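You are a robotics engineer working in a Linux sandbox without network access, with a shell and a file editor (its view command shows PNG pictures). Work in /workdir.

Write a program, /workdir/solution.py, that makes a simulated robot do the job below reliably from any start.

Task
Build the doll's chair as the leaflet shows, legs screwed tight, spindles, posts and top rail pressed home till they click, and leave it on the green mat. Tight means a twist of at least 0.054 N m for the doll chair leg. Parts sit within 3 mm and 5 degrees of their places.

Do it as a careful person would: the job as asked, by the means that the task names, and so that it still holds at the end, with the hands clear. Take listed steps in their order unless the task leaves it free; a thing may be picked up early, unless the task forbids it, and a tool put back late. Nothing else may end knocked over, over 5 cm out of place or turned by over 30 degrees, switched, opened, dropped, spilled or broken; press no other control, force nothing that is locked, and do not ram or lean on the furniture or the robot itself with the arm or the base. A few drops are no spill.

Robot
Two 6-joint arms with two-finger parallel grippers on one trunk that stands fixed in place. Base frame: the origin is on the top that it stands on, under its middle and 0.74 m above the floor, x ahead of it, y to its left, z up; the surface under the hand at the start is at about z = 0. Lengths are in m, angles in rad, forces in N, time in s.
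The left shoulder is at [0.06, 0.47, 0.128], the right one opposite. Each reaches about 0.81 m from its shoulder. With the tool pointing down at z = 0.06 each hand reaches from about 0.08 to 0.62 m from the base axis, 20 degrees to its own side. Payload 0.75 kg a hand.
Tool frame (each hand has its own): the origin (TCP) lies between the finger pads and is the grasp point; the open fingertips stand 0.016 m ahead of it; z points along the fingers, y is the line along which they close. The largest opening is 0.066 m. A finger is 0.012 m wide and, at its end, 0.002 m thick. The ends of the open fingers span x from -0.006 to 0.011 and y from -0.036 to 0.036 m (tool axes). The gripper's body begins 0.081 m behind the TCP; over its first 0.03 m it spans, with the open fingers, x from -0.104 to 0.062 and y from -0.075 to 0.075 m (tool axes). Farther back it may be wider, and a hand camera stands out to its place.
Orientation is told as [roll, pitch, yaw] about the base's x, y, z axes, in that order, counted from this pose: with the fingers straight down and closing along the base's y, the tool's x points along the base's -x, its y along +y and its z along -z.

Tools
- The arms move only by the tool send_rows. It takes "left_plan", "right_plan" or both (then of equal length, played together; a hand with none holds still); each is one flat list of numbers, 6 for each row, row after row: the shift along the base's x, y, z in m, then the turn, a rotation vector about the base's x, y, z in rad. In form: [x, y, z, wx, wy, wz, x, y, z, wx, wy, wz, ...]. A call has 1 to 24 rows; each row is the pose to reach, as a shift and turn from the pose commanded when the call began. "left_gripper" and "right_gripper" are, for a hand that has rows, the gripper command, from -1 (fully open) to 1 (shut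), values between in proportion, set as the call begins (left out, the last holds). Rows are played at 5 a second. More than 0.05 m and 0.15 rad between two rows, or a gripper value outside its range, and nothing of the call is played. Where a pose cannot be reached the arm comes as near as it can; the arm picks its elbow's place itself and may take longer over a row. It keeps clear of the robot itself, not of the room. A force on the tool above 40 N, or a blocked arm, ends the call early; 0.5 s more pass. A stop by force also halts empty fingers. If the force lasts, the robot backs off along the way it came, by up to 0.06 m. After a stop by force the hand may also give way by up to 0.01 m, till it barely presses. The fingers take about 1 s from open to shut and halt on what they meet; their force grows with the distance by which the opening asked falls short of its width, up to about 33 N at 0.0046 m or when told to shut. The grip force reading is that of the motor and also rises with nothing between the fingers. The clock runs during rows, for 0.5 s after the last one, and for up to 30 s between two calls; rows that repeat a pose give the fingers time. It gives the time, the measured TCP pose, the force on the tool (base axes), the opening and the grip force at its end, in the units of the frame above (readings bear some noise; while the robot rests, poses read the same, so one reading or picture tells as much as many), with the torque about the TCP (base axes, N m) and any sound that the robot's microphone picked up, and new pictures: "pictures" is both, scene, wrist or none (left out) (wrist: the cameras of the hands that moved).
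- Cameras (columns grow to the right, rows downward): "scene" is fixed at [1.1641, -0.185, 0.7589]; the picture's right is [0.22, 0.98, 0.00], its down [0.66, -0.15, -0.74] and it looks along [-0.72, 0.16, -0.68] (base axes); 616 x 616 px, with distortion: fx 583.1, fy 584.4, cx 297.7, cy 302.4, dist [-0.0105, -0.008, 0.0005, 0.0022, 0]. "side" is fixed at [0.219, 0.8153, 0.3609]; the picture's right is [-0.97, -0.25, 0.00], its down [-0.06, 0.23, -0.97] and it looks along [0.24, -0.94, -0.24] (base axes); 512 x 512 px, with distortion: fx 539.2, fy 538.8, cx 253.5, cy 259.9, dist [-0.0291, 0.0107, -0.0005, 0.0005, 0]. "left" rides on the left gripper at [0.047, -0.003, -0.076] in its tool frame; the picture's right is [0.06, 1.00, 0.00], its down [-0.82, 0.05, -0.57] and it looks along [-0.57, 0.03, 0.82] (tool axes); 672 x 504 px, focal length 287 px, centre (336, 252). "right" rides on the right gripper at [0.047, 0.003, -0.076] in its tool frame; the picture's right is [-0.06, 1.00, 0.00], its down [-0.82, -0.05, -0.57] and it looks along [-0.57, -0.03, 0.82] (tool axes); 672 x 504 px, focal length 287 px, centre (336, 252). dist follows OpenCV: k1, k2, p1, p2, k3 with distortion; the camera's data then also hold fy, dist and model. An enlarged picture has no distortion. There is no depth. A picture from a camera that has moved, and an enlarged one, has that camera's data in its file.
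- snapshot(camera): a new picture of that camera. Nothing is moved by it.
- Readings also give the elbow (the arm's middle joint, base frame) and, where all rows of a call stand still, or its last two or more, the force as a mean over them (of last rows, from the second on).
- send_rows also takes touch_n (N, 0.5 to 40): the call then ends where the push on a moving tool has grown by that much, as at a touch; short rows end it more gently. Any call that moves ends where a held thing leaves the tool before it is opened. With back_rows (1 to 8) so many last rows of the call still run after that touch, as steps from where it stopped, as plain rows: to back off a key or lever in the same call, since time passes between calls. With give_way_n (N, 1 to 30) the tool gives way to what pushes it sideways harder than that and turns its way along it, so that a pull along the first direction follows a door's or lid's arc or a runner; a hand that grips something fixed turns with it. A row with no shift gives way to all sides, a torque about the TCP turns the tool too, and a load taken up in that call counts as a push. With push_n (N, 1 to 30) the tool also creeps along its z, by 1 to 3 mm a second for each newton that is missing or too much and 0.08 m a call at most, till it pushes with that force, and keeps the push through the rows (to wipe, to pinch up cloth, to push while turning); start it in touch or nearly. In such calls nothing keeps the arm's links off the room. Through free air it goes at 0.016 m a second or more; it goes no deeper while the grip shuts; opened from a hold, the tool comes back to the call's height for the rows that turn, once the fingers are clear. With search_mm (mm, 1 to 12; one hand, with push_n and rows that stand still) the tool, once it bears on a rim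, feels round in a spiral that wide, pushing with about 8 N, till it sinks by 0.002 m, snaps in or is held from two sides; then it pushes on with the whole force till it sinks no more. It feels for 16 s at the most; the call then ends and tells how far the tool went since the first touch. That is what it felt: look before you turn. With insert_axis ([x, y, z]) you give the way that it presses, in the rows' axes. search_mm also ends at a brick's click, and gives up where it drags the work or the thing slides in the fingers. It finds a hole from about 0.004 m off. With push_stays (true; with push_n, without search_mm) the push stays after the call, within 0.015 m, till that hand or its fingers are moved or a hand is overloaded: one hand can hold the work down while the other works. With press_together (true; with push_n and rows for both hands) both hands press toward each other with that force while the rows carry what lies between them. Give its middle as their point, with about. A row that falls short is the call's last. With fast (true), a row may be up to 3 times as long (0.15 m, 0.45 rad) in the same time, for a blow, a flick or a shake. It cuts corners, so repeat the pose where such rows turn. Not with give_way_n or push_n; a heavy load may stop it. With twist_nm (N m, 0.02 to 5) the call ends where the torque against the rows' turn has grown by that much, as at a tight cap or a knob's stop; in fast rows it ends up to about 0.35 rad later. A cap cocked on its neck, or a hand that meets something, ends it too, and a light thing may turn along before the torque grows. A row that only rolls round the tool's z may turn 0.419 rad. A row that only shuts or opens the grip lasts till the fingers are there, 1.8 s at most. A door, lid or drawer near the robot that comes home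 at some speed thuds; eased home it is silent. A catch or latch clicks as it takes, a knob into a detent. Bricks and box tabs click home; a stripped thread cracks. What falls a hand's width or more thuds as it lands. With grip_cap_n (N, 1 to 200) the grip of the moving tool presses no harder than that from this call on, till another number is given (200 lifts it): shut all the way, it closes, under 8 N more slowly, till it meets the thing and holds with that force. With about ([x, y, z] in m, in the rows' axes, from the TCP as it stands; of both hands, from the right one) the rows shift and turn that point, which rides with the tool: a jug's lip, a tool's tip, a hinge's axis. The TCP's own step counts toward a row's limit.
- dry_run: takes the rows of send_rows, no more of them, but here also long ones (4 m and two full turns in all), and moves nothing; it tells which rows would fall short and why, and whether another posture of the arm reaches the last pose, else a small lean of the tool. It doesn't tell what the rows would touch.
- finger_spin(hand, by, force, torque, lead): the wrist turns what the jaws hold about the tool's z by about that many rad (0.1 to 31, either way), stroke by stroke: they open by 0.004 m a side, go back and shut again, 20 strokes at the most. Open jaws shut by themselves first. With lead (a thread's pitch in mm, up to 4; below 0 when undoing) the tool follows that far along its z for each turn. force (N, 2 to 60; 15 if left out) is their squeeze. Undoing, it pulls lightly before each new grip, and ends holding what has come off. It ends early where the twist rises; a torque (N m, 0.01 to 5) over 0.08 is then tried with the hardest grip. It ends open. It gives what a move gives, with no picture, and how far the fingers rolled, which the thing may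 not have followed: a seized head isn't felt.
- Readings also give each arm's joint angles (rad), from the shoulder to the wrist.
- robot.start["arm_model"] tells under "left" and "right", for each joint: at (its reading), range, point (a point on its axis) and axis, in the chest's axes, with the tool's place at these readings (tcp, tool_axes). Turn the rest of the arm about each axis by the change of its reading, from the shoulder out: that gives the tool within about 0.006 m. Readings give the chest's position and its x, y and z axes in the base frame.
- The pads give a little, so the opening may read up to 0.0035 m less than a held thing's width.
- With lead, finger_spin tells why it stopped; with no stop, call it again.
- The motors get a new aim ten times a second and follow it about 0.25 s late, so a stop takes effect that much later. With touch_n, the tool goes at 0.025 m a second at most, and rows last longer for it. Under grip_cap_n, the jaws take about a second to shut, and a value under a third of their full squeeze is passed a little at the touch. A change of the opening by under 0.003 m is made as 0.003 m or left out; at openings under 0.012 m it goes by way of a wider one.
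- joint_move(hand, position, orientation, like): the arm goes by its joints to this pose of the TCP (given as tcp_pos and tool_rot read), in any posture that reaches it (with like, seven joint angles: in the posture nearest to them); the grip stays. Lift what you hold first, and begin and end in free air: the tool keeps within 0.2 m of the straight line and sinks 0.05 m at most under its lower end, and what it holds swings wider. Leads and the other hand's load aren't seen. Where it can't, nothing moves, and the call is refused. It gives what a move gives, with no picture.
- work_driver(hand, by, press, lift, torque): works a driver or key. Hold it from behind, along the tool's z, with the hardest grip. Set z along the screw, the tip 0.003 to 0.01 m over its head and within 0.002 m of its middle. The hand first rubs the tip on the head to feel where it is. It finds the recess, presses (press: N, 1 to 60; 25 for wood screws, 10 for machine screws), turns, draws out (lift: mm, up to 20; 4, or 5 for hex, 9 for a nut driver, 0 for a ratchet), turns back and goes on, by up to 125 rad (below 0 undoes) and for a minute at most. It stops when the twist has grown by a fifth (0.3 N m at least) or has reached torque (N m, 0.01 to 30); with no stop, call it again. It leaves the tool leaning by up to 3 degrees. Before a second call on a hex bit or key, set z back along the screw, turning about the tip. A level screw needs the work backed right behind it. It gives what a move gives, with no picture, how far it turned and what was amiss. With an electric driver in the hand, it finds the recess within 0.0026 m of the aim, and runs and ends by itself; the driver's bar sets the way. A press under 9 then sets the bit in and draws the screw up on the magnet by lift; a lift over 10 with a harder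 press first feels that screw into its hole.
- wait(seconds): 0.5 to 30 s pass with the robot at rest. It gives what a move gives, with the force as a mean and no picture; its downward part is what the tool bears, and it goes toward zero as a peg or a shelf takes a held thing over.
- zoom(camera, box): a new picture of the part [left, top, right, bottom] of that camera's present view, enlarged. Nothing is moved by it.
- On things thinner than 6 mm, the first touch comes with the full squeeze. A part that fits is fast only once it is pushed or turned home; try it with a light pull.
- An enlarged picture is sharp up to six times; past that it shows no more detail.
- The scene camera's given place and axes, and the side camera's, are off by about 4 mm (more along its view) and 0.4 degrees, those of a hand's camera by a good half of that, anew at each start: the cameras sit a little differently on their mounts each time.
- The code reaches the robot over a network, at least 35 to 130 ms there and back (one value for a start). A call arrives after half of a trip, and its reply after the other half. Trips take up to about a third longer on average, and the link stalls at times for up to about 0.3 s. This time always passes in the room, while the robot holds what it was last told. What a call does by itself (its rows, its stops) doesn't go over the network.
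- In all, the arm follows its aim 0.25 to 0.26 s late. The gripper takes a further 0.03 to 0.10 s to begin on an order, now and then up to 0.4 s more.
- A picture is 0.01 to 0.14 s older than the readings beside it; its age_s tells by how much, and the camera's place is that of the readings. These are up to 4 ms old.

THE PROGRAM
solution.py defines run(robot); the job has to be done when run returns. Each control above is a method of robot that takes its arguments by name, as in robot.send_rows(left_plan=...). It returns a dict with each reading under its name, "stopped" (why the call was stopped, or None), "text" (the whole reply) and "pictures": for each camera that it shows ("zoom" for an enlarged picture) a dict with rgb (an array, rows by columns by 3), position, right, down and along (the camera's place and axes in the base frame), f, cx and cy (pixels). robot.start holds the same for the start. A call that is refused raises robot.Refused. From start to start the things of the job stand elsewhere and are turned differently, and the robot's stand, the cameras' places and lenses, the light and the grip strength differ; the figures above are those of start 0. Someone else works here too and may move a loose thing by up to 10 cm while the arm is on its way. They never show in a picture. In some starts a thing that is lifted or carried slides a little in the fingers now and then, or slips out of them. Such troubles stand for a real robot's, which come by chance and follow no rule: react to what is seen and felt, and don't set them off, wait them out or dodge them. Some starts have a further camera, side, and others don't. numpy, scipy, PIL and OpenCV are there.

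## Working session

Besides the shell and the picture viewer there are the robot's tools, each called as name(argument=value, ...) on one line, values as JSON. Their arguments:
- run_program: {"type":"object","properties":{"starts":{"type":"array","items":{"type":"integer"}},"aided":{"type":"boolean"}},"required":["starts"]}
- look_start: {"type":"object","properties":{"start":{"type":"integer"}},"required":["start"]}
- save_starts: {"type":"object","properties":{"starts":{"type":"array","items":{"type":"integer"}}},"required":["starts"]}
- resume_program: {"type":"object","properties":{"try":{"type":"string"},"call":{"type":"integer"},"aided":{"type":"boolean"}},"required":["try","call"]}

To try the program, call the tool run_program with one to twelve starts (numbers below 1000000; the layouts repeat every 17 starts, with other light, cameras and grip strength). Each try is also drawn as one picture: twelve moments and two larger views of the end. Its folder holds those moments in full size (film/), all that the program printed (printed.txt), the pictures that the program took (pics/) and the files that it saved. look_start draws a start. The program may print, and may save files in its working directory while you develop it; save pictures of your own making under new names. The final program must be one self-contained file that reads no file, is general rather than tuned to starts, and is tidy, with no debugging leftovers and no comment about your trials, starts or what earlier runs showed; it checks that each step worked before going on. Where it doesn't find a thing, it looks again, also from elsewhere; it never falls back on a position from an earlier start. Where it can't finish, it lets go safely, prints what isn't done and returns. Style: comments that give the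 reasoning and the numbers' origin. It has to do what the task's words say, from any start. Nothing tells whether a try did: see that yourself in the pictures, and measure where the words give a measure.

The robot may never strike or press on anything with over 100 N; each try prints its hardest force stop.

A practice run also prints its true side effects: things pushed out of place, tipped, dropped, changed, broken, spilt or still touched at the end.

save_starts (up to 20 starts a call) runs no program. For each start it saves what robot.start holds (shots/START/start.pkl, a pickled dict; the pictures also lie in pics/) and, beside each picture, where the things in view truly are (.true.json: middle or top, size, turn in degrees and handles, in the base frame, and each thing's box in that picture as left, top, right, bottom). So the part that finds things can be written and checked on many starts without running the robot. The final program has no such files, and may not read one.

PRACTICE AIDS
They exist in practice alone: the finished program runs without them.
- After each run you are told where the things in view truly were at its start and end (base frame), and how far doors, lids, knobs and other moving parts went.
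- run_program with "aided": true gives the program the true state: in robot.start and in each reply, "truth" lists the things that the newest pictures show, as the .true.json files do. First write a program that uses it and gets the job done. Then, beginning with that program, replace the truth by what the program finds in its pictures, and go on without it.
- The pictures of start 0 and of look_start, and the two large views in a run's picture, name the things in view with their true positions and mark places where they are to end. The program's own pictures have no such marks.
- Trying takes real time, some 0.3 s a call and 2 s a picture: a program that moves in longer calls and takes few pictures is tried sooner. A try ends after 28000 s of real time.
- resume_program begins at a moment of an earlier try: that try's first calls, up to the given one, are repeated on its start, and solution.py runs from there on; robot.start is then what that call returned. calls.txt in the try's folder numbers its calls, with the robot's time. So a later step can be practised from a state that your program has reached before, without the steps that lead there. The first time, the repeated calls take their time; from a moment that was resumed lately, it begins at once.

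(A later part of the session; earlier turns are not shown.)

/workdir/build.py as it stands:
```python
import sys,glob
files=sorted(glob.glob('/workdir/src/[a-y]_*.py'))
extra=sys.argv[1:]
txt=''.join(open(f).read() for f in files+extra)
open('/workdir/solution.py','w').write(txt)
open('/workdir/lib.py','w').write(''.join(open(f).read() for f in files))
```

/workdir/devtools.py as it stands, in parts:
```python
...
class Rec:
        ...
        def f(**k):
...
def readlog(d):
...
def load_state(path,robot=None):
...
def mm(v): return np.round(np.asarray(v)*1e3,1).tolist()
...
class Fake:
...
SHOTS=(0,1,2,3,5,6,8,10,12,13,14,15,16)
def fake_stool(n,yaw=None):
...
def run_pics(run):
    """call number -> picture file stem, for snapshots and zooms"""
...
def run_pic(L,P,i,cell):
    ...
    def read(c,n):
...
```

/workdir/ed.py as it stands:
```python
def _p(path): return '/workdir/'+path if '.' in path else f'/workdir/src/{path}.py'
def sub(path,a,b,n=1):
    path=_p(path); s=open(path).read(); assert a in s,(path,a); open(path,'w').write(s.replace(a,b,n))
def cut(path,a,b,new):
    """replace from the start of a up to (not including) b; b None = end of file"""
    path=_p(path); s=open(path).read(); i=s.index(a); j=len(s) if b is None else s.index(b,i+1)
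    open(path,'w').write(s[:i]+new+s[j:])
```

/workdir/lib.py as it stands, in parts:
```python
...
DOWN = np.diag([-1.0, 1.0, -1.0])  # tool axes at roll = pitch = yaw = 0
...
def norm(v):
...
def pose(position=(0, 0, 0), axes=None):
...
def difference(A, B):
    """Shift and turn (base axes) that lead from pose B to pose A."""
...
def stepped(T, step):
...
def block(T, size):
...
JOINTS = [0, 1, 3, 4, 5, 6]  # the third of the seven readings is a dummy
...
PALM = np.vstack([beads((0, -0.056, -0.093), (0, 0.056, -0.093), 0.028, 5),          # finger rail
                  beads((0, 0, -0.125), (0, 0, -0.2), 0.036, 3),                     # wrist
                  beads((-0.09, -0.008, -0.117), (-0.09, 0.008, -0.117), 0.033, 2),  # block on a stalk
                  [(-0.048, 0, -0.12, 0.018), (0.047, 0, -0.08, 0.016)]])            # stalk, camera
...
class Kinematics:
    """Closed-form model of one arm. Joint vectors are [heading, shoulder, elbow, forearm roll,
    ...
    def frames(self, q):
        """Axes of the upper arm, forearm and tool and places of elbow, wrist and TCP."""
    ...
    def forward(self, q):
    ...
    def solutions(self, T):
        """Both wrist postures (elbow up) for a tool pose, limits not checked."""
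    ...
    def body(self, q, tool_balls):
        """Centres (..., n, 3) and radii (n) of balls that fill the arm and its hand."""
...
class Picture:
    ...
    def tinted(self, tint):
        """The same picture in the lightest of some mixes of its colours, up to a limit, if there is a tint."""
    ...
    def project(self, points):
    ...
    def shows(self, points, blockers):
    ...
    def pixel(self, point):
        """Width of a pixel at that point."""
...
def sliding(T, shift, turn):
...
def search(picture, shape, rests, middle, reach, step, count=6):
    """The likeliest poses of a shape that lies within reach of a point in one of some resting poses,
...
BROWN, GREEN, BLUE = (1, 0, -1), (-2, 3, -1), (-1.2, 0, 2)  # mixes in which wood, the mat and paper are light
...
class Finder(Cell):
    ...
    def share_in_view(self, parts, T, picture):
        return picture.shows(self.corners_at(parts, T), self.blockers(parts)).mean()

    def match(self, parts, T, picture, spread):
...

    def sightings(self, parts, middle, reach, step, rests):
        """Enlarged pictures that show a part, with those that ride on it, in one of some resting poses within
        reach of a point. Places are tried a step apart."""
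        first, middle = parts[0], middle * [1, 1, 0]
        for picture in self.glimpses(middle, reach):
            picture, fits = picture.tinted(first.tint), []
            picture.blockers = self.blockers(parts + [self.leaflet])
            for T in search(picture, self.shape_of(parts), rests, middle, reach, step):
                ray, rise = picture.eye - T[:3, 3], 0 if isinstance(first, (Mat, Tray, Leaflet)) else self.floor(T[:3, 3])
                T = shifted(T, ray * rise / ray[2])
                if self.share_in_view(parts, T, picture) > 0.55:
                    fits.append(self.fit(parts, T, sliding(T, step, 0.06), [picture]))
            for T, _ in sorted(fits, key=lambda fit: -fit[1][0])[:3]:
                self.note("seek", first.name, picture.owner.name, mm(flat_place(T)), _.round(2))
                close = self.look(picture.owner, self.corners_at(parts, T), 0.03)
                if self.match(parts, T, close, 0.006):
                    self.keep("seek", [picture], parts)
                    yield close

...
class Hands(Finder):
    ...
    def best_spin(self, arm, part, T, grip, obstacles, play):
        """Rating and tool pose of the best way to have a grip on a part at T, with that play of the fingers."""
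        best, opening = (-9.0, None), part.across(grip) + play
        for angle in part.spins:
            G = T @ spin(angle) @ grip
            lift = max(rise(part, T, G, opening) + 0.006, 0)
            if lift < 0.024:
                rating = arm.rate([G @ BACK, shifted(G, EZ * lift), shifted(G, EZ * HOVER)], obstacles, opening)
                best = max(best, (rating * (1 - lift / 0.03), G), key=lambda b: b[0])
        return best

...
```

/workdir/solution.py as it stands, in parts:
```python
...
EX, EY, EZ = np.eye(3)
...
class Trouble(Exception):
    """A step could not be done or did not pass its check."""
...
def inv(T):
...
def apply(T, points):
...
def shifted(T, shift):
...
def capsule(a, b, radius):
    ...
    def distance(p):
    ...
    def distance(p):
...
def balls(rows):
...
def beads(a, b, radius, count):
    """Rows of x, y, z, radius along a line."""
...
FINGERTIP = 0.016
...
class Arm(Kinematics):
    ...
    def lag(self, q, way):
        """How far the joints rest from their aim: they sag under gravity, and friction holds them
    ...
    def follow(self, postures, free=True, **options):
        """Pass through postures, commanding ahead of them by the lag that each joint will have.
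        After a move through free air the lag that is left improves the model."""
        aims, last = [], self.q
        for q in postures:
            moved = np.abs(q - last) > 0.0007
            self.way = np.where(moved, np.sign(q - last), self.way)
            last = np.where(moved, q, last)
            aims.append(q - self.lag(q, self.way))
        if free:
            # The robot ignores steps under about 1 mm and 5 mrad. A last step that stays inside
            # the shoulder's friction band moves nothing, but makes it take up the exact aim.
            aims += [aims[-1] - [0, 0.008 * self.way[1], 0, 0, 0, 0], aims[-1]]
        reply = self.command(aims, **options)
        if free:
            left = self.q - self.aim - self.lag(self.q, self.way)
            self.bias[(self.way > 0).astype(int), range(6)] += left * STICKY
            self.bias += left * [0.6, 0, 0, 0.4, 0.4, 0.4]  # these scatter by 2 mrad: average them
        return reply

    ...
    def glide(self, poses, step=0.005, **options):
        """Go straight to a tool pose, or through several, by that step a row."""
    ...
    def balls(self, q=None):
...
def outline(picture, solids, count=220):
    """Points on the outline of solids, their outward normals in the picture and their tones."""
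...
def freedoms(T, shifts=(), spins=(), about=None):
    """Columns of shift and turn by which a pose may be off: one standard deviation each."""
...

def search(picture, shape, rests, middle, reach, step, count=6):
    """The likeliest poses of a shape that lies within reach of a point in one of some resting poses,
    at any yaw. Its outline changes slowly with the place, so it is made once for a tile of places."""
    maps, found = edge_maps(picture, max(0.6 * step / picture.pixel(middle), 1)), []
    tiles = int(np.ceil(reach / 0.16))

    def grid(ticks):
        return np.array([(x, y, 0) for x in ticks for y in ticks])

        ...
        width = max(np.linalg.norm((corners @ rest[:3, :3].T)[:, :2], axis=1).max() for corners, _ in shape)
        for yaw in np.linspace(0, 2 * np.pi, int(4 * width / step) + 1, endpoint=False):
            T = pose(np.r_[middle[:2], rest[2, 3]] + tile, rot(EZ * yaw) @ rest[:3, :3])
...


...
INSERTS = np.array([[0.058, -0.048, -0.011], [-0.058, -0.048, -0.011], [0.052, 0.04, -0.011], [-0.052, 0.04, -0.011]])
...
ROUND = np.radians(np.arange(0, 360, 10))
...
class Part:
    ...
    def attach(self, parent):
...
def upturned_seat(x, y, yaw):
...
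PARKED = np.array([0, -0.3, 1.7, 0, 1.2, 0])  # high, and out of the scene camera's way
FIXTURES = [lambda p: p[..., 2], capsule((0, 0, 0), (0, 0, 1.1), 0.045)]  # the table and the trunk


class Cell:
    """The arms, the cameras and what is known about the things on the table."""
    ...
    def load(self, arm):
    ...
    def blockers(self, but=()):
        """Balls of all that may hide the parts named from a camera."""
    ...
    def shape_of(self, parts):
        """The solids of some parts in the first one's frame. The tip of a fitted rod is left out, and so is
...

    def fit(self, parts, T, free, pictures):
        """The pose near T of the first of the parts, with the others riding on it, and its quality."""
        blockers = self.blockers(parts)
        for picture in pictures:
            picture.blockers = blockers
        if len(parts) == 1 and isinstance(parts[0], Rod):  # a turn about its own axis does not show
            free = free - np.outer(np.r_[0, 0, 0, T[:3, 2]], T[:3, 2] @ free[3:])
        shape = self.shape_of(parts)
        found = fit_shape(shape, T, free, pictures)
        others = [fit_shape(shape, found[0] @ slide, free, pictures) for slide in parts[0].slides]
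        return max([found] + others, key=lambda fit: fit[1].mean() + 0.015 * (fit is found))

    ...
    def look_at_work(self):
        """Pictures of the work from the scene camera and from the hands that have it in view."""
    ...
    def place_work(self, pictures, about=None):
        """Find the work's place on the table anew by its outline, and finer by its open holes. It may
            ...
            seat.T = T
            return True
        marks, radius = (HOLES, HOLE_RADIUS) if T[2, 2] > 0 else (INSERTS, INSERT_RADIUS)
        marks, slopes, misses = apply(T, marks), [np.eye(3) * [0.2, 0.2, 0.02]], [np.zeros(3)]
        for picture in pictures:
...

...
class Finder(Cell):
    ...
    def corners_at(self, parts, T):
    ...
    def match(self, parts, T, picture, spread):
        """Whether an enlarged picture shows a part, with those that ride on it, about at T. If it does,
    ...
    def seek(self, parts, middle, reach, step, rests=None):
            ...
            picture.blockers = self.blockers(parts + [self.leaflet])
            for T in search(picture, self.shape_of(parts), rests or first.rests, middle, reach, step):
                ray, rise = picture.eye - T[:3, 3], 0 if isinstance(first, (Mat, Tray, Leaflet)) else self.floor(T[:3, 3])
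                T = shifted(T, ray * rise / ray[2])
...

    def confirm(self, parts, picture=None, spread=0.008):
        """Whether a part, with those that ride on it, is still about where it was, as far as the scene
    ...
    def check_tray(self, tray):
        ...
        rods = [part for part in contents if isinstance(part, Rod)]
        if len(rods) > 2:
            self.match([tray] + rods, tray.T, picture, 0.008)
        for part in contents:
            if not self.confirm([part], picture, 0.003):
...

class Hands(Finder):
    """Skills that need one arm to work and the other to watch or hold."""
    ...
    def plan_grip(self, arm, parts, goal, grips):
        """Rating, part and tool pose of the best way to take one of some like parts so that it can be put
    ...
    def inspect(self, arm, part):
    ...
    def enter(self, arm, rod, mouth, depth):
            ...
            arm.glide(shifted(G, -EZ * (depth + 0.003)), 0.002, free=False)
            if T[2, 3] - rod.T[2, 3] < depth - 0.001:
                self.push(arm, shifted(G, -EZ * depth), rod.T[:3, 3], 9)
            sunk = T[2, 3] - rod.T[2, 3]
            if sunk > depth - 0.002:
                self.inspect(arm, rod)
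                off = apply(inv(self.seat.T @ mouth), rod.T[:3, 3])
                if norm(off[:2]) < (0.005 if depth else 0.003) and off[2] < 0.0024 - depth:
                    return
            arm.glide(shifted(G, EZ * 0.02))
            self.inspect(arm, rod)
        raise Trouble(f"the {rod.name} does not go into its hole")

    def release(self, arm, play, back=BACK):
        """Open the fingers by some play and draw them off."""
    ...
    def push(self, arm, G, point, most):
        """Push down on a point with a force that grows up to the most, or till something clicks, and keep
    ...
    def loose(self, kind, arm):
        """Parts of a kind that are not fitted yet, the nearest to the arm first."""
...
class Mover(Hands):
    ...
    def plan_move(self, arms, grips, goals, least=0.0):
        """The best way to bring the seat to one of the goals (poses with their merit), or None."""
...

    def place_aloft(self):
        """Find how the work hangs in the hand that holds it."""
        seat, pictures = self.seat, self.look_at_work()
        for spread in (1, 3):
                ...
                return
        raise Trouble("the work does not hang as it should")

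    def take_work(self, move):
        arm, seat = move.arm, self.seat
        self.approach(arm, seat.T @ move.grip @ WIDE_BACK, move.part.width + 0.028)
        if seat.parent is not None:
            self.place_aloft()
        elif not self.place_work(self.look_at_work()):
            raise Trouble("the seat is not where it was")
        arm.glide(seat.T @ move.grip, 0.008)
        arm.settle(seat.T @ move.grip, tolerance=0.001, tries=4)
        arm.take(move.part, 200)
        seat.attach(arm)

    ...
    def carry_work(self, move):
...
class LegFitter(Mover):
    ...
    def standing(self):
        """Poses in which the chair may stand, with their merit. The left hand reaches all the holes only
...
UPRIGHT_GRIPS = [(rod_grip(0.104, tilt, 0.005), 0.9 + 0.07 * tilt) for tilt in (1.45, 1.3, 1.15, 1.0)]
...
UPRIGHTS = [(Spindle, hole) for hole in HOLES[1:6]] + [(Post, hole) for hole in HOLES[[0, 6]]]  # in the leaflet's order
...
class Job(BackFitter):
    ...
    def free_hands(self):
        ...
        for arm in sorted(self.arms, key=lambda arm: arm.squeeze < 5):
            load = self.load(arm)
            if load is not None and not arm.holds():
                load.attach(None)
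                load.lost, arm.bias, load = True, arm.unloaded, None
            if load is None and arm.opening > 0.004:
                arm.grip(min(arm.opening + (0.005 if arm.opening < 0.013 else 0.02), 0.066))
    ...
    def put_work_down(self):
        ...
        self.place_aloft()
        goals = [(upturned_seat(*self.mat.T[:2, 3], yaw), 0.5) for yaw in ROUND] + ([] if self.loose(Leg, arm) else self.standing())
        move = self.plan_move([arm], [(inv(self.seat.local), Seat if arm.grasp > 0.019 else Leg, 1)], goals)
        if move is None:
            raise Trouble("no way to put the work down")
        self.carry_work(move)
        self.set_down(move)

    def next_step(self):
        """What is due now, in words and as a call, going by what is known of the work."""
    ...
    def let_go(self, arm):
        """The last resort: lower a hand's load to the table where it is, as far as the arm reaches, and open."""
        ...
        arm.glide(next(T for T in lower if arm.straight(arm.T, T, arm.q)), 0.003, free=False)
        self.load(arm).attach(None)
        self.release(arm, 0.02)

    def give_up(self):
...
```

View /workdir/view/a.png

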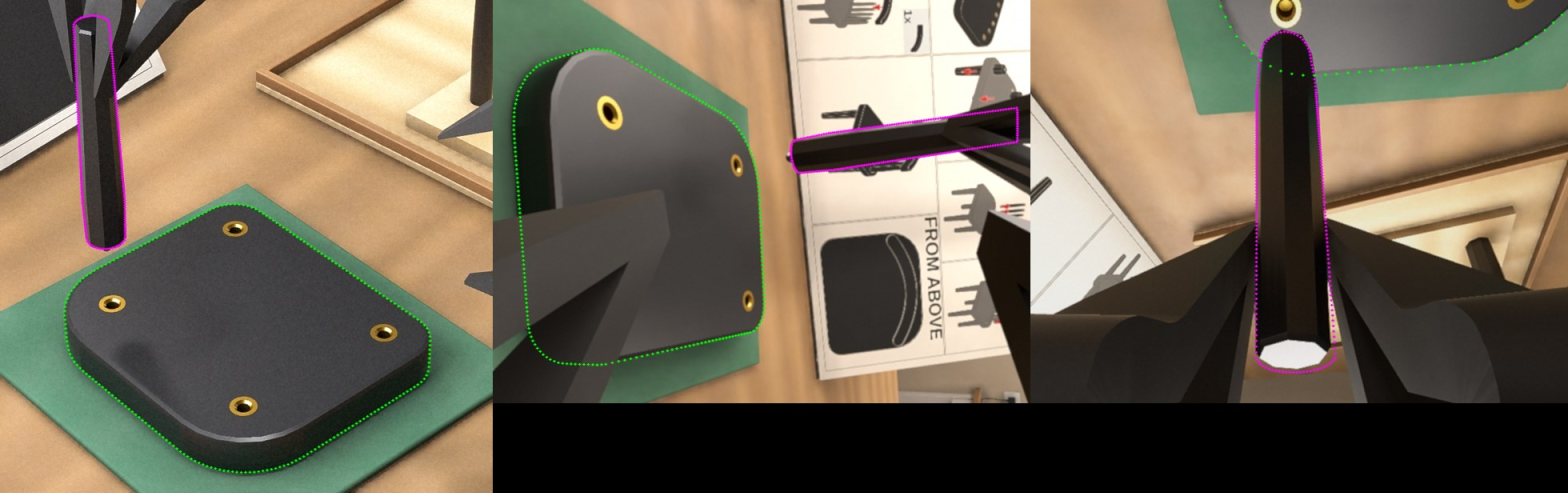

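```bash
cd /workdir; cat > t32.py <<'EOF'
from devtools import *
import re
for run in ('044_start57','044_start61','044_start64','044_start67','044_start69'):
    L=readlog(run); txt=open(f'runs/{run}/notes.txt').read()
    m=re.search(r'\[(\d+) \d+s\] !! TROUBLE (send_rows was refused|the left arm stopped).*',txt); print(run,m[0][:30],m[0][-130:])
    c=load_state(f'{run}/x{int(m[1]):04d}')
    for a in c.arms:
        if np.abs(a.aim-a.q).max()>.1 or np.abs(a.bias).max()>.1: print(' ',a.name,'q',a.q.round(2),'aim',a.aim.round(2),'bias',a.bias.round(2)[0],a.bias.round(2)[1])
    first=None
    for i,x in enumerate(L):
        if x[0]=='send_rows' and i>int(m[1])-14 and i<=int(m[1]):
            s='left' if 'left_plan' in x[1] else 'right'
            ex=[l[:90] for l in x[2]['text'].split('\n') if l and not l.startswith(('left','right','chest','t:','stops so far','pic','zoom','truth'))]
            print('   ',i,s,len(x[1][s+'_plan'])//6,np.round(x[2][s+'_joint angles'],2)[[0,1,3,4,5,6]],ex)
print(c.left.low.round(2),c.left.high.round(2))
EOF
python3 t32.py 2>&1 | cut -c1-200 | awk '{a[NR]=$0} END{for(i=1;i<=NR;i++) if (a[i]!~/^    / || a[i+1]!~/^    / || a[i+2]!~/^    / || a[i+3]!~/^    /|| a[i]!~/\[\]$/) print a[i]}'
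```

```text
044_start57 [1892 3446s] !! TROUBLE send_r  'sightings:1384', 'glimpses:1359', 'park:1203', 'travel:20', 'travel:1197', 'follow:373', 'command:350', 'send:354', 'call:1149']
  right q [ 2.08  0.61  1.26 -0.87  0.05 -2.32] aim [-0.88 -3.33  4.87  1.57  1.68  4.77] bias [ 2.9   3.91 -0.01 -1.85 -0.67 -4.38] [ 2.9   0.83 -3.62 -1.85 -0.67 -4.38]
    1888 right 24 [ 2.08  0.61  1.26 -0.74  0.05 -2.44] []
    1889 right 24 [ 2.08  0.61  1.26 -0.77  0.05 -2.43] []
    1890 right 2 [ 2.08  0.61  1.26 -0.89  0.05 -2.3 ] []
044_start61 [722 1302s] !! TROUBLE send_ro _stock:1505', 'locate:1464', 'cross_check:1419', 'travel:20', 'travel:1197', 'follow:373', 'command:350', 'send:354', 'call:1149']
  left q [-0.87 -0.07  0.29 -1.06  2.13  1.16] aim [ 7.19 -0.32  5.8  -1.36 -1.31  0.88] bias [-7.71  0.24  0.26  0.93  2.88 -0.42] [-7.71 -1.26 -5.51  0.93  2.88 -0.42]
    715 left 18 [ 0.86 -0.08  0.31  1.07  2.12 -1.17] []
    717 left 24 [ 0.87 -0.07  0.28  1.06  2.13 -1.16] []
    718 left 21 [ 0.87 -0.07  0.28  1.06  2.13 -1.16] []
044_start64 [962 1478s] !! TROUBLE the lef locate:1463', 'sightings:1384', 'glimpses:1359', 'park:1203', 'travel:20', 'travel:1197', 'follow:373', 'command:350', 'send:357']
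  left q [-2.05  0.63  1.4  -0.09  1.5  -0.12] aim [-2.05  0.63  1.4  -0.09  1.5  -0.12] bias [-1.91  0.   -0.16  0.12  0.2   1.12] [-1.91  0.98  0.17  0.12  0.2   1.12]
    960 left 24 [ 1.92  0.88  0.88 -0.05  1.95 -0.53] []
    961 left 24 [ 1.95  0.86  0.89 -0.17  2.05 -0.5 ] []
    962 left 19 [2.05 0.63 1.4  0.09 1.5  0.12] ['stopped in row 7 (left hand): the force on the tool passed its limit at 44 N (the readings']
044_start67 [1407 2215s] !! TROUBLE the le locate:1463', 'sightings:1384', 'glimpses:1359', 'park:1203', 'travel:20', 'travel:1197', 'follow:373', 'command:350', 'send:357']
  left q [-2.2   0.95  1.09  1.35  1.12  2.78] aim [-2.2   0.95  1.09  1.35  1.12  2.78] bias [-2.43  1.88 -0.01  0.66  0.04  2.15] [-2.43  0.99 -2.97  0.66  0.04  2.15]
    1405 left 24 [ 2.1   0.88  0.4  -0.66  1.77 -3.06] []
    1406 left 24 [ 2.1   0.88  0.36 -0.67  1.79 -3.07] []
    1407 left 24 [ 2.2   0.95  1.09 -1.35  1.12 -2.78] ['stopped in row 12 (left hand): the force on the tool passed its limit at 40 N (the reading']
044_start69 [1396 2148s] !! TROUBLE send_r  'sightings:1384', 'glimpses:1359', 'park:1203', 'travel:20', 'travel:1197', 'follow:373', 'command:350', 'send:354', 'call:1149']
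  left q [-1.83  0.22  1.75 -1.77  2.15 -0.75] aim [0.38 0.29 1.59 0.78 1.35 2.33] bias [-1.88 -0.    0.14 -0.96  0.3  -1.74] [-1.88 -0.08  0.05 -0.96  0.3  -1.74]
    1392 left 24 [ 2.45 -0.23  1.55 -0.64  1.28  3.06] []
    1393 left 24 [1.78 0.14 1.8  1.72 2.03 0.79] []
    1394 left 5 [1.83 0.22 1.75 1.78 2.14 0.74] []
[-2.99 -1.76  0.42 -2.99  0.2  -2.99] [2.99 1.16 3.05 2.99 2.14 2.99]
```

```bash
cd /workdir; cat > t32.py <<'EOF'
from devtools import *
import re,sys
for run,s,n in (('044_start57','right',1892),('044_start61','left',722),('044_start64','left',962),('044_start67','left',1407),('044_start69','left',1396)):
    L=readlog(run); K=Kinematics(L[0][2],s); T=None; out=[]
    for i,x in enumerate(L[:n+1]):
        r=x[2]
        if x[0]=='joint_move' and x[1]['hand']==s: T=pose(x[1]['position'],Rotation.from_euler('xyz',x[1]['orientation']).as_matrix()@DOWN)
        elif x[0]=='send_rows' and s+'_plan' in x[1]:
            rows=np.reshape(x[1][s+'_plan'],(-1,6)); T0=T; T=stepped(T,rows[-1]); q=np.array(r[s+'_joint angles'])[JOINTS]*K.signs; M=K.forward(q)
            if r['stopped']: T=M
            d=difference(M,T); sol=K.solutions(T); gap=np.abs(sol[0]-q).max() if sol else 9
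            out.append((i,len(rows),q.round(2),norm(d[:3]),gap,[K.solutions(stepped(T0,w)) for w in rows]))
    k=next(k for k,o in enumerate(out) if o[4]>.15); print(run,s)
    for o in out[k-1:k+1]: print('  ',o[0],o[1],o[2],round(o[3],3),round(o[4],2))
    for w in out[k][5][::4]+out[k][5][-1:]: print('        ',w[0].round(2) if w else None, w and round(norm((K.frames(w[0])[4]-K.shoulder)[:2]),3))
EOF
python3 t32.py 2>&1 | cut -c1-200
```

```text
044_start57 right
   1834 17 [ 2.07  0.71  1.06 -1.06  1.04 -2.09] 0.008 0.01
   1836 24 [ 2.11  0.53  1.12 -0.94  1.02 -1.83] 0.336 1.07
         [ 2.07  0.65  1.07 -1.05  1.04 -2.06] 0.526
         [ 2.09  0.56  1.09 -0.98  1.03 -1.92] 0.509
         [ 2.12  0.46  1.12 -0.91  1.02 -1.76] 0.485
         [ 2.15  0.32  1.15 -0.81  1.01 -1.56] 0.451
         [ 2.19  0.16  1.2  -0.69  0.99 -1.31] 0.401
         [ 2.24 -0.03  1.25 -0.55  0.97 -1.01] 0.334
         [ 2.28 -0.19  1.3  -0.44  0.95 -0.76] 0.272
044_start61 left
   675 24 [-1.45 -0.37  1.1  -0.07  1.14  0.09] 0.015 0.03
   676 24 [-2.17 -0.01  0.98  0.37  1.18  0.61] 0.289 0.65
         [-1.55 -0.38  1.03 -0.08  1.14  0.1 ] 0.125
         [-1.87 -0.33  0.93 -0.02  1.14  0.19] 0.131
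         [-2.05 -0.14  0.95  0.21  1.16  0.44] 0.235
         [-2.23  0.05  0.97  0.45  1.19  0.7 ] 0.332
         [-2.39  0.22  0.99  0.66  1.22  0.93] 0.406
         [-2.53  0.37  1.    0.85  1.24  1.13] 0.46
         [-2.62  0.47  1.01  0.97  1.26  1.27] 0.488
044_start64 left
   936 15 [-2.2   0.52  0.97  0.71  1.6   2.68] 0.007 0.01
   941 24 [-2.21  0.46  0.98  0.68  1.58  2.55] 0.304 1.4
         [-2.2   0.46  0.98  0.7   1.59  2.64] 0.484
         [-2.21  0.37  1.    0.65  1.56  2.47] 0.459
         [-2.23  0.27  1.03  0.59  1.53  2.28] 0.427
         [-2.25  0.14  1.07  0.51  1.48  2.04] 0.383
         [-2.27 -0.01  1.12  0.42  1.43  1.74] 0.324
         [-2.3  -0.2   1.17  0.31  1.37  1.39] 0.248
         [-2.25 -0.32  1.2   0.27  1.34  1.15] 0.196
044_start67 left
   1374 20 [-2.12  0.75  0.74  0.74  1.58  2.94] 0.026 0.04
   1386 24 [-2.12  0.7   0.77  0.73  1.57  2.83] 0.188 1.99
         [-2.13  0.68  0.74  0.74  1.58  2.89] 0.532
         [-2.13  0.61  0.81  0.71  1.57  2.67] 0.518
         [-2.15  0.53  0.9   0.67  1.55  2.41] 0.499
         [-2.16  0.42  1.    0.63  1.54  2.09] 0.474
         [-2.17  0.29  1.12  0.58  1.52  1.69] 0.44
         [-2.19  0.14  1.27  0.52  1.5   1.22] 0.398
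         [-2.21  0.02  1.39  0.47  1.48  0.84] 0.361
044_start69 left
   1377 24 [-1.87 -0.36  1.15  0.33  1.12 -1.8 ] 0.013 0.02
   1378 21 [-2.14 -0.01  1.09  0.44  1.33 -2.49] 0.199 0.42
         [-1.93 -0.38  1.13  0.34  1.11 -1.86] 0.149
         [-2.11 -0.21  1.09  0.4   1.21 -2.23] 0.228
         [-2.15  0.02  1.08  0.44  1.35 -2.54] 0.335
         [-2.18  0.21  1.08  0.48  1.47 -2.79] 0.41
         [-2.14  0.35  1.02  0.45  1.32 -2.88] 0.453
         [-2.12  0.41  0.99  0.44  1.22 -2.91] 0.47
         [-2.12  0.41  0.99  0.44  1.22 -2.91] 0.47
```

```bash
cd /workdir; cat > t33.py <<'EOF'
from devtools import *
import glob
L=readlog('044_start67'); last=None
for i,x in enumerate(L):
    P=[(t['centre'],t['yaw']) for t in x[2].get('truth') or [] if 'post' in t['name'] or 'spindle tray' in t['name']]
    if len(P)>=2:
        key=tuple(np.round(np.array([p[0] for p in P[:2]]).ravel()/.003))
        if key!=last: print(i,x[0],P, x[2].get('left_tcp_pos'))
        last=key
for d in sorted(glob.glob('runs/04[0-3]_*')):
    try: L=readlog(d[5:])
    except Exception: continue
    if 'arm_model' not in L[0][2]: continue
    out=[]
    for s in ('left','right'):
        K=Kinematics(L[0][2],s); Q=np.array([np.array(x[2][s+'_joint angles'])[JOINTS]*K.signs for x in L if s+'_joint angles' in x[2]])
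        C,R=K.body(Q,PALM); W=block(pose([-0.5,0,0]),[1,0.66,2]); out+=[round(np.max(Q[:,0]*(1 if s=='right' else -1)),2),round((W(C)-R).min(),3)]
    print(d[9:],out,end=' ')
EOF
python3 t33.py 2>&1 | cut -c1-1200; grep -n -A12 '## DROP spindle' runs/044_start67/notes.txt | cut -c1-150 | head -5;  grep -n -E '==|TROUBLE|fetch|seize' runs/044_start67/notes.txt | awk -F'[[ ]' '$2>880' | cut -c1-130 | head -24
```

```text
0 start [([0.233, 0.07, 0.069], 132.0), ([0.152, 0.158, 0.069], 132.0), ([0.207, 0.128, 0.008], 132.0)] [0.3469, 0.0611, 0.2098]
1027 send_rows [([0.232, 0.07, 0.069], 132.0), ([0.151, 0.159, 0.069], 132.0), ([0.206, 0.128, 0.008], 132.0)] [0.3285, 0.0749, 0.0273]
1028 send_rows [([0.227, 0.071, 0.09], 136.0), ([0.141, 0.153, 0.076], 136.0), ([0.203, 0.121, 0.023], 136.0)] [0.3282, 0.0778, 0.0571]
1029 send_rows [([0.228, 0.069, 0.092], 138.0), ([0.14, 0.149, 0.077], 138.0), ([0.204, 0.118, 0.024], 137.0)] [0.3294, 0.077, 0.0608]
1030 send_rows [([0.228, 0.068, 0.093], 138.0), ([0.14, 0.148, 0.077], 138.0), ([0.204, 0.117, 0.025], 138.0)] [0.3295, 0.0767, 0.062]
1031 send_rows [([0.279, 0.06, 0.07], 144.0), ([0.181, 0.13, 0.069], 148.0), ([0.235, 0.118, 0.008], 145.0)] [0.5698, 0.1488, 0.1873]
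start18 [1.47, 0.033, 1.44, 0.033] start19 [2.4, -0.126, 1.58, 0.021] start22 [1.48, 0.031, 1.4, 0.049] start24 [2.05, -0.137, 1.4, 0.035] start25 [2.06, -0.128, 1.42, 0.032] start26 [2.05, -0.125, 1.29, 0.049] start28 [1.44, 0.032, 1.4, 0.037] start29 [1.91, -0.095, 1.31, 0.059] start31 [2.09, -0.142, 1.45, 0.046] start1000 [2.07, -0.124, 1.4, 0.012] start1003 [1.4, 0.042, 1.44, 0.039] start34 [1.47, 0.035, 1.43, 0.035] start35 [1.55, 0.028, 1.4, 0.038] start37 [1.37, 0.043, 1.46, 0.019] start39 [1.51, 0.029, 1.29, 0.049] start42 [1.22, 0.058, 1.8, -0.03] start42 [2.07, -0.129, 1.45, 0.035] start44 [1.41, 0.038, 1.43, 0.032] start46 [1.41, 0.041, 1.34, 0.047] start48 [1.99, -0.115, 1.32, 0.059] start49 [1.44, 0.036, 1.41, 0.034] start50 [1.4, 0.036, 1.41, 0.038] start51 [1.48, 0.033, 1.44, 0.048] start52 [2.04, -0.126, 1.44, 0.031] 
345:[933 1323s] ## DROP spindle [383.0, 160.4, 189.3]
346-   >> 934 send_rows ['heard: thud']
347-[936 1327s] ## fell to ([0.401, -0.003, 0.206], 136.0, 1, [0.144, 0.268])
348-[936 1327s] !! TROUBLE dropped on purpose ['<lambda>:2514', 'fit_upright:2299', 'offer:1726', 'travel:19', 'drop:14']
349-[939 1327s] == freeing the hands
335:[922 1304s] == fitting a spindle
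341:[923 1304s] fetch spindle left 0.53
343:[928 1312s] seize 0.0 [-0.4, 0.9, 0.6, -5.5, 0.7, -3.8] [ 3.7  1.  -3.2]
344:[930 1315s] seized [-0.6, 0.8, 0.6, -3.3, 0.8, -3.8] 0.0078
348:[936 1327s] !! TROUBLE dropped on purpose ['<lambda>:2514', 'fit_upright:2299', 'offer:1726', 'travel:19', 'drop:14']
349:[939 1327s] == freeing the hands
350:[944 1334s] == looking how things stand
362:[958 1356s] == fitting a spindle
367:[959 1356s] fetch spindle left 0.52
369:[966 1370s] seize 0.0 [-0.9, 0.1, 0.8, -0.8, 1.9, -2.6] [ 1.3 -3.2 -3. ]
370:[968 1373s] seized [-0.5, -0.1, 0.7, -1.3, 1.0, -0.7] 0.0078
397:[1018 1433s] == fitting a spindle
398:[1018 1433s] fetch spindle left 0.28
400:[1026 1451s] seize 3.2 [-0.8, 1.3, -2.7, 9.5, 4.2, 0.6] [-3.4  5.8  0.7]
401:[1027 1453s] seized [0.7, 0.2, -2.9, 0.7, -0.3, -27.3] 0.0099
429:[1087 1540s] == fitting a post
432:[1089 1540s] fetch post left 0.66
434:[1092 1544s] !! TROUBLE the post is not where it was ['<lambda>:2514', 'fit_upright:2298', 'fetch:1936', 'take_up:1930', 'pick
435:[1095 1544s] == freeing the hands
436:[1101 1553s] == looking how things stand
517:[1281 1974s] !! TROUBLE the post is not to be seen ['look_round:2477', 'take_stock:1505', 'locate:1466']
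518:[1284 1974s] == freeing the hands
519:[1290 1983s] == looking how things stand
572:[1407 2215s] !! TROUBLE the left arm stopped in row 12 (left hand): the force on the tool passed its limit at 40 N (the readin
```

```bash
cd /workdir; rm -f view/a.png; python3 - <<'EOF'
import cv2,glob,numpy as np
R='/workdir/runs/044_start'
def im(f,x0,x1):
    a=cv2.imread(f)[:,x0:x1]; return cv2.resize(a,None,fx=380/a.shape[0],fy=380/a.shape[0],interpolation=cv2.INTER_AREA)
p=[f for f in sorted(glob.glob(R+'67/k*_pick.jpg')) if 1018<int(f.split('/k')[-1][:4])<1027][0]
t=lambda n,k: sorted(glob.glob(R+f'{n}/k*_trouble.jpg'))[k]
rows=[np.hstack([im(p,0,1288),im(t(61,0),0,616)]),np.hstack([im(t(56,0),0,616),im(t(68,1),0,616),im(t(64,1),0,616)])]
w=max(r.shape[1] for r in rows); cv2.imwrite('/workdir/view/a.png',np.vstack([np.pad(r,((0,0),(0,w-r.shape[1]),(0,0))) for r in rows]))
EOF
grep -h -A3 '## DROP' runs/044_start{56,68,64,69}/notes.txt | grep -E '##' | cut -c1-120
python3 - <<'EOF'
from devtools import *
import re
for run in ('040_start19','040_start24','040_start31','043_start48','043_start52'):
    L=readlog(run); ev=[(int(m[1]),m[2]) for m in re.finditer(r'\[(\d+) \d+s\] == (.*)',open(f'runs/{run}/notes.txt').read())]
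    I=[i for i,x in enumerate(L) if x[2].get('left_joint angles',[0])[0]>1.7]
    print(run,collections.Counter([w for n,w in ev if n<=i][-1] for i in I))
EOF
```

```text
[676 1001s] ## DROP seat [375.6, -101.2, 39.8]
[679 1005s] ## fell to ([0.373, -0.104, 0.016], -47.0, 180, [0.005, 0.027])
[234 378s] ## DROP leg [435.3, -150.0, 84.1]
[237 382s] ## fell to ([0.366, -0.058, 0.086], 17.0, 180, [0.02, 0.152])
[702 1042s] ## DROP seat [418.1, -75.8, 153.6]
[705 1046s] ## fell to ([0.402, -0.076, 0.124], 8.0, 67, [0.035, 0.213])
[674 964s] ## DROP seat [497.0, -120.2, 38.6]
[677 968s] ## fell to ([0.496, -0.104, 0.016], -147.0, 180, [0.005, 0.028])
[832 1202s] ## DROP spindle [439.2, 170.1, 266.9]
[835 1205s] ## fell to ([0.358, 0.11, 0.069], 140.0, 0, [0.007, 0.131])
[554 785s] ## DROP leg [495.6, -166.4, 110.9]
[557 789s] ## fell to ([0.43, -0.127, 0.086], 138.0, 180, [0.02, 0.152])
[1157 1663s] ## DROP post [458.9, 123.1, 281.7]
[1160 1667s] ## fell to ([0.302, -0.054, 0.205], -130.0, 1, [0.143, 0.267])
040_start19 Counter({'fitting a post': 8})
040_start24 Counter({'fitting a post': 8})
040_start31 Counter({'fitting a post': 8})
043_start48 Counter({'fitting a post': 10})
043_start52 Counter({'fitting a post': 9})
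```

View /workdir/view/a.png

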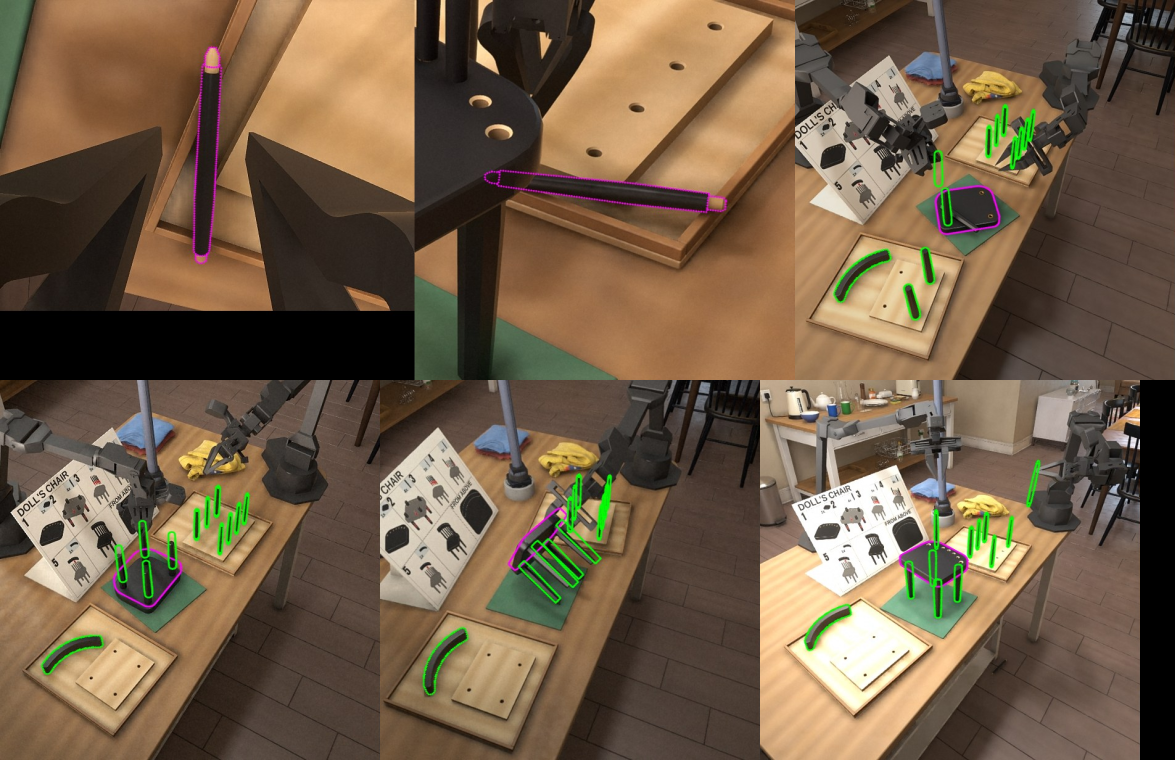

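```bash
cd /workdir; cp -r src old/src_ctx11a; cat > /tmp/p1.py <<'EOF'
from ed import *
sub('i_cell','''FIXTURES = [lambda p: p[..., 2], capsule((0, 0, 0), (0, 0, 1.1), 0.045)]  # the table and the trunk
''','''# The table, the trunk and the space behind it, where the robot holds its arms back.
FIXTURES = [lambda p: p[..., 2], capsule((0, 0, 0), (0, 0, 1.1), 0.045), block(pose([-0.53, 0, 0]), [1, 0.66, 2])]
''')
sub('c_move','''            left = self.q - self.aim - self.lag(self.q, self.way)
''','''            left = self.q - self.aim - self.lag(self.q, self.way)
            if np.abs(left).max() > 0.15:  # several times any sag
                raise Trouble(f"the {self.name} arm does not follow")
''')
sub('i_cell','''    def fit(self, parts, T, free, pictures):
        """The pose near T of the first of the parts, with the others riding on it, and its quality."""
        alike = []
        if len(parts) == 1 and isinstance(parts[0], Rod):
            free = free - np.outer(np.r_[0, 0, 0, T[:3, 2]], T[:3, 2] @ free[3:])  # a turn about its axis does not show
            alike = [part for part in self.parts if isinstance(part, Rod) and part is not parts[0] and not part.lost]
        for picture in pictures:
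            # A rod behind would lend this one its edges. Drawn toward the eye, it hides that stretch.
            eye = np.r_[picture.eye, 0]
            picture.blockers = np.vstack([self.blockers(parts)] + [eye + 0.3 * (part.balls() + [0, 0, 0, 0.001] - eye) for part in alike])
''','''    def hiders(self, parts, picture):
        """The blockers of some parts in a picture. A rod behind a rod would lend it its edges; drawn toward
        the eye, it hides that stretch instead."""
        eye = np.r_[picture.eye, 0]
        alike = [eye + 0.3 * (part.balls() + [0, 0, 0, 0.001] - eye) for part in self.parts
                 if isinstance(parts[0], Rod) and isinstance(part, Rod) and part not in parts and not part.lost]
        return np.vstack([self.blockers(parts)] + alike)

    def fit(self, parts, T, free, pictures):
        """The pose near T of the first of the parts, with the others riding on it, and its quality."""
        if isinstance(parts[0], Rod):  # a turn about its axis does not show
            free = free - np.outer(np.r_[0, 0, 0, T[:3, 2]], T[:3, 2] @ free[3:])
        for picture in pictures:
            picture.blockers = self.hiders(parts, picture)
''')
sub('i_find','''        return picture.shows(self.corners_at(parts, T), self.blockers(parts)).mean()
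''','''        points = outline(picture, [(apply(T, corners), tone) for corners, tone in self.shape_of(parts)])[0]
        return picture.shows(points, self.hiders(parts, picture)).sum() / max(len(points), 40)
''')
sub('e_fit','''def search(picture, shape, rests, middle, reach, step, count=6):
    """The likeliest poses of a shape that lies within reach of a point in one of some resting poses,
    at any yaw. Its outline changes slowly with the place, so it is made once for a tile of places."""''','''def search(picture, shape, rests, middle, reach, step, swing, count=6):
    """The likeliest poses of a shape that lies within reach of a point in one of some resting poses, swung
    by up to an angle. Its outline changes slowly with the place, so it is made once for a tile of places."""''')
sub('e_fit','''        for yaw in np.linspace(0, 2 * np.pi, int(4 * width / step) + 1, endpoint=False):''','''        for yaw in np.arange(-swing, swing + 0.01, 1.5 * step / width):''')
sub('i_find','''    def sightings(self, parts, middle, reach, step, rests):''','''    def sightings(self, parts, middle, reach, step, rests, swing=np.pi):''')
sub('i_find','''rests, middle, reach, step):
                ray''','''rests, middle, reach, step, swing):
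                ray''')
sub('i_find','''        if len(rods) > 2:
            self.match([tray] + rods, tray.T, picture, 0.008)
''','''        if rods and not self.confirm([tray] + rods, picture):
            next(self.sightings([tray] + rods, tray.T[:3, 3], 0.15, 0.008, [tray.T], 0.6 * (len(rods) > 1)), None)
            picture = None
''')
sub('j_skills','''            if T[2, 3] - rod.T[2, 3] < depth - 0.001:
                self.push(arm, shifted(G, -EZ * depth), rod.T[:3, 3], 9)
            sunk = T[2, 3] - rod.T[2, 3]
            self.note("enter", mm(sunk), mm(rod.T[:3, 3] - T[:3, 3]))
            if sunk > depth - 0.002:
''','''            lowest = rod.T[2, 3]
            if T[2, 3] - lowest < depth - 0.001:
                self.push(arm, shifted(G, -EZ * depth), rod.T[:3, 3], 9)
            sunk = T[2, 3] - min(lowest, rod.T[2, 3])
            self.note("enter", mm(sunk), mm(rod.T[:3, 3] - T[:3, 3]))
            if sunk > depth - 0.002:
''')
sub('j_skills','''            arm.glide(shifted(G, EZ * 0.02))
            self.inspect(arm, rod)
        raise Trouble(f"the {rod.name} does not go into its hole")
''','''            down = arm.T
            arm.glide(shifted(G, EZ * 0.02))
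            if depth and self.comes_along(mouth[:3, 3]):  # then it has caught after all
                arm.glide(down, 0.003, free=False)
                return self.inspect(arm, rod)
            self.inspect(arm, rod)
        raise Trouble(f"the {rod.name} does not go into its hole")

    def comes_along(self, point):
        """Whether a point of the seat's frame is seen well above its place."""
        T, pictures = self.seat.T, self.look_at_work()
        free = freedoms(T, np.eye(3) * 0.005, np.eye(3) * 0.06)
        fits = [self.fit(self.work, shifted(T, EZ * up), free, pictures) for up in (0, 0.012, 0.024)]
        seen, quality = max(fits, key=lambda fit: fit[1].mean())
        self.note("along", mm(apply(seen, point) - apply(T, point)), quality.round(2))
        return apply(seen, point)[2] > apply(T, point)[2] + 0.01 and quality.mean() > 0.42
''')
sub('j_skills','''            if lift < 0.024:
''','''            if lift < 0.024 and not (lift > 0 and straddles(G, opening, obstacles)):
''')
sub('j_skills','''class Hands(Finder):''','''def straddles(G, opening, obstacles):
    """Whether something, such as a tray's rim, stands up between the fingertips and would be pinched too."""
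    line = apply(G, beads((0, -opening / 2, FINGERTIP), (0, opening / 2, FINGERTIP), 0, 11)[:, :3]) - EZ * 0.006
    room = np.min([distance(line) for distance in obstacles], axis=0)
    return room.min() < min(room[0] - 0.002, room[-1] - 0.002, 0.001)


class Hands(Finder):''')
sub('k_job','''        self.place_aloft()
        goals = [(upturned_seat(*self.mat.T[:2, 3], yaw), 0.5) for yaw in ROUND] + ([] if self.loose(Leg, arm) else self.standing())
        move = self.plan_move([arm], [(inv(self.seat.local), Seat if arm.grasp > 0.019 else Leg, 1)], goals)
        if move is None:
            raise Trouble("no way to put the work down")
        self.carry_work(move)
''','''        goals = [(upturned_seat(*self.mat.T[:2, 3], yaw), 0.5) for yaw in ROUND]
        goals += [] if self.loose(Leg, arm) else self.standing()
        held = Seat if arm.grasp > 0.019 else Leg
        move = self.hangs() and self.plan_move([arm], [(inv(self.seat.local), held, 1)], goals)
        if not move:
            return self.let_go(arm)
        self.carry_work(move)
''')
sub('k_job','''        self.load(arm).attach(None)
        self.release(arm, 0.02)
''','''        load = self.load(arm)
        load.attach(None)
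        load.lost, arm.bias = True, arm.unloaded
        self.release(arm, 0.02)
''')
sub('j_work','''    def place_aloft(self):
        """Find how the work hangs in the hand that holds it."""
''','''    def hangs(self):
        """Whether the work is seen in the hand that holds it. Corrects its place."""
''')
sub('j_work','''                return
        raise Trouble("the work does not hang as it should")
''','''                return True
        return False
''')
sub('j_work','''        if seat.parent is not None:
            self.place_aloft()
        elif not self.place_work(self.look_at_work()):
''','''        if not (self.place_work(self.look_at_work()) if seat.parent is None else self.hangs()):
''')
sub('j_work','''        self.place_aloft()
        arm.glide(shifted(move.path[-1]''','''        if not self.hangs():
            raise Trouble("the work does not hang as it should")
        arm.glide(shifted(move.path[-1]''')
EOF
python3 /tmp/p1.py 2>&1 || PYTHONPATH=. python3 /tmp/p1.py; grep -n place_aloft src/*; python3 build.py; cp old/solution_041.py solution.py
cat > t34.py <<'EOF'
"""offline: comes_along on 63 and on normal moments; picks with the wall"""
from devtools import *
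import glob
Cell.note=lambda s,*a: print('   ',*a)
L,P=run_pics('044_start63'); c=load_state('044_start63/x0119')
c0=load_state('044_start63/'+sorted(glob.glob('runs/044_start63/s*.pkl'))[0].split('/')[-1][:-4]); c.seat.T=c0.seat.T
pics=[run_pic(L,P,i,c) for i in (118,119)]; c.look_at_work=lambda:pics
ins=min(INSERTS,key=lambda p:norm((apply(c.seat.T,p)-c.right.T[:3,3])[:2])); print(c.comes_along(ins))
pics=[run_pic(L,P,i,c) for i in (99,100)]; print(c.comes_along(ins))
Cell.note=lambda s,*a: None
for n in SHOTS:
    c=fake_stool(n); c.seat.T=c.standing()[0][0]; out=[]
    for K,h in UPRIGHTS:
        r,p,G=c.plan_grip(c.left,c.loose(K,c.left),c.seat.T@pose(h-EZ*.004),UPRIGHT_GRIPS); out.append(round(r,2))
        p.parent,p.local=c.seat,pose(h-EZ*.009)
    print(n,out,end='; ')
EOF
python3 t34.py 2>&1 | tail -12
```

```text
    along [3.3, -9.7, 19.9] [0.63 0.56]
True
    along [-0.1, -0.0, -0.1] [0.77 0.54]
False
0 [1.0, 0.7, 0.59, 0.57, 0.56, 0.58, 0.66]; 1 [1.0, 0.72, 0.59, 0.57, 0.58, 0.43, 0.66]; 2 [1.0, 0.72, 0.59, 0.57, 0.57, 0.49, 0.66]; 3 [1.0, 0.72, 0.59, 0.57, 0.56, 0.58, 0.66]; 5 [1.0, 0.72, 0.59, 0.57, 0.56, 0.39, 0.66]; 6 [1.0, 0.72, 0.59, 0.57, 0.56, 0.66, 0.66]; 8 [1.0, 0.59, 0.56, 0.52, 0.55, 0.66, 0.66]; 10 [1.0, 0.59, 0.59, 0.52, 0.55, 0.61, 0.61]; 12 [1.0, 0.65, 0.59, 0.57, 0.56, 0.66, 0.66]; 13 [1.0, 0.59, 0.58, 0.48, 0.55, 0.55, 0.55]; 14 [1.0, 0.72, 0.59, 0.58, 0.56, 0.5, 0.66]; 15 [1.0, 0.59, 0.59, 0.57, 0.55, 0.45, 0.66]; 16 [1.0, 0.72, 0.59, 0.57, 0.56, 0.58, 0.66]; 
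```

```bash
cd /workdir; cat > t35.py <<'EOF'
"""offline: a leg that lies on the seat"""
from devtools import *
import glob,re
Cell.note=lambda s,*a: None
run='044_start61'; L,P=run_pics(run); xs=sorted(glob.glob(f'runs/{run}/x*.pkl')); c=load_state(run+'/'+xs[1].split('/')[-1][:-4])
n0=int(xs[0][-8:-4]); n1=int(xs[1][-8:-4]); leg=[p for p in c.parts if p.lost][0]; true=np.array([0.526,-0.121,0.036]); ims=[]
top=c.seat.T[2,3]+0.011
for i in [i for i in P if n0+3<i<n1]:
    p=run_pic(L,P,i,c)
    if not p.shows(true[None],c.blockers([leg,c.seat]))[0] or (L[i][0]=='zoom' and p.owner is not c.scene) : continue
    if p.owner is c.scene and p.pixel(true)<0.0006: continue
    for tint in (None,([BROWN,GREEN],80)):
        q=p.tinted(tint); q.blockers=c.blockers([leg,c.seat,c.leaflet]); rest=shifted(leg.rest,EZ*top)
        found=search(q,leg.shape,[rest],c.seat.T[:3,3]*[1,1,0],0.1,0.008,np.pi)
        fits=[c.fit([leg],T,sliding(T,.008,.06),[q]) for T in found]
        print(i,p.owner.name,round(p.pixel(true)*1e3,1),tint and 1,[(int(1e3*norm(apply(T,EZ*.066)-true)),round(float(k[0]),2)) for T,k in fits])
    u=p.project(true).astype(int); r=int(.11/p.pixel(true)); im=np.pad(p.rgb[...,::-1].astype(np.uint8),((r,r),(r,r),(0,0)))[u[1]:u[1]+2*r,u[0]:u[0]+2*r]; ims.append(cv2.resize(im,(240,240)))
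cv2.imwrite('view/a.png',np.hstack(ims[:6]))
EOF
rm -f view/a.png; python3 t35.py 2>&1 | head -16
```

```text
288 scene 0.8 None [(209, 0.29), (101, 0.48), (36, 0.45), (100, 0.48), (93, 0.43), (94, 0.44)]
288 scene 0.8 1 [(50, 0.62), (48, 0.69), (94, 0.5), (101, 0.49), (103, 0.45), (94, 0.46)]
290 scene 0.8 None [(37, 0.42), (34, 0.45), (44, 0.4), (52, 0.5), (13, 0.36), (28, 0.48)]
290 scene 0.8 1 [(50, 0.6), (56, 0.63), (45, 0.5), (34, 0.38), (37, 0.36), (94, 0.27)]
292 scene 1.2 None [(202, 0.45), (47, 0.47), (50, 0.44), (187, 0.4), (36, 0.49), (97, 0.43)]
292 scene 1.2 1 [(99, 0.41), (96, 0.43), (50, 0.66), (56, 0.65), (99, 0.42), (48, 0.37)]
298 right 1.8 None [(123, 0.67), (97, 0.63), (136, 0.53), (136, 0.55), (10, 0.63), (133, 0.57)]
298 right 1.8 1 [(90, 0.44), (119, 0.31), (86, 0.45), (119, 0.34), (127, 0.41), (110, 0.32)]
303 left 1.5 None [(10, 0.75), (8, 0.76), (9, 0.72), (131, 0.4), (119, 0.64), (11, 0.5)]
303 left 1.5 1 [(7, 0.5), (122, 0.47), (134, 0.35), (3, 0.53), (5, 0.44), (113, 0.41)]
308 right 2.0 None [(147, 0.0), (82, 0.67), (138, 0.0), (103, 0.64), (85, 0.62), (84, 0.48)]
308 right 2.0 1 [(178, 0.0), (156, 0.0), (185, 0.0), (173, 0.0), (150, 0.0), (88, 0.51)]
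313 left 1.2 None [(8, 0.71), (12, 0.53), (9, 0.71), (7, 0.62), (21, 0.38), (30, 0.33)]
313 left 1.2 1 [(120, 0.45), (6, 0.41), (116, 0.4), (49, 0.4), (42, 0.4), (5, 0.33)]
335 scene 1.6 None [(37, 0.52), (46, 0.6), (199, 0.48), (190, 0.47), (34, 0.52), (50, 0.5)]
335 scene 1.6 1 [(96, 0.5), (99, 0.49), (48, 0.71), (47, 0.45), (50, 0.7), (94, 0.54)]
```

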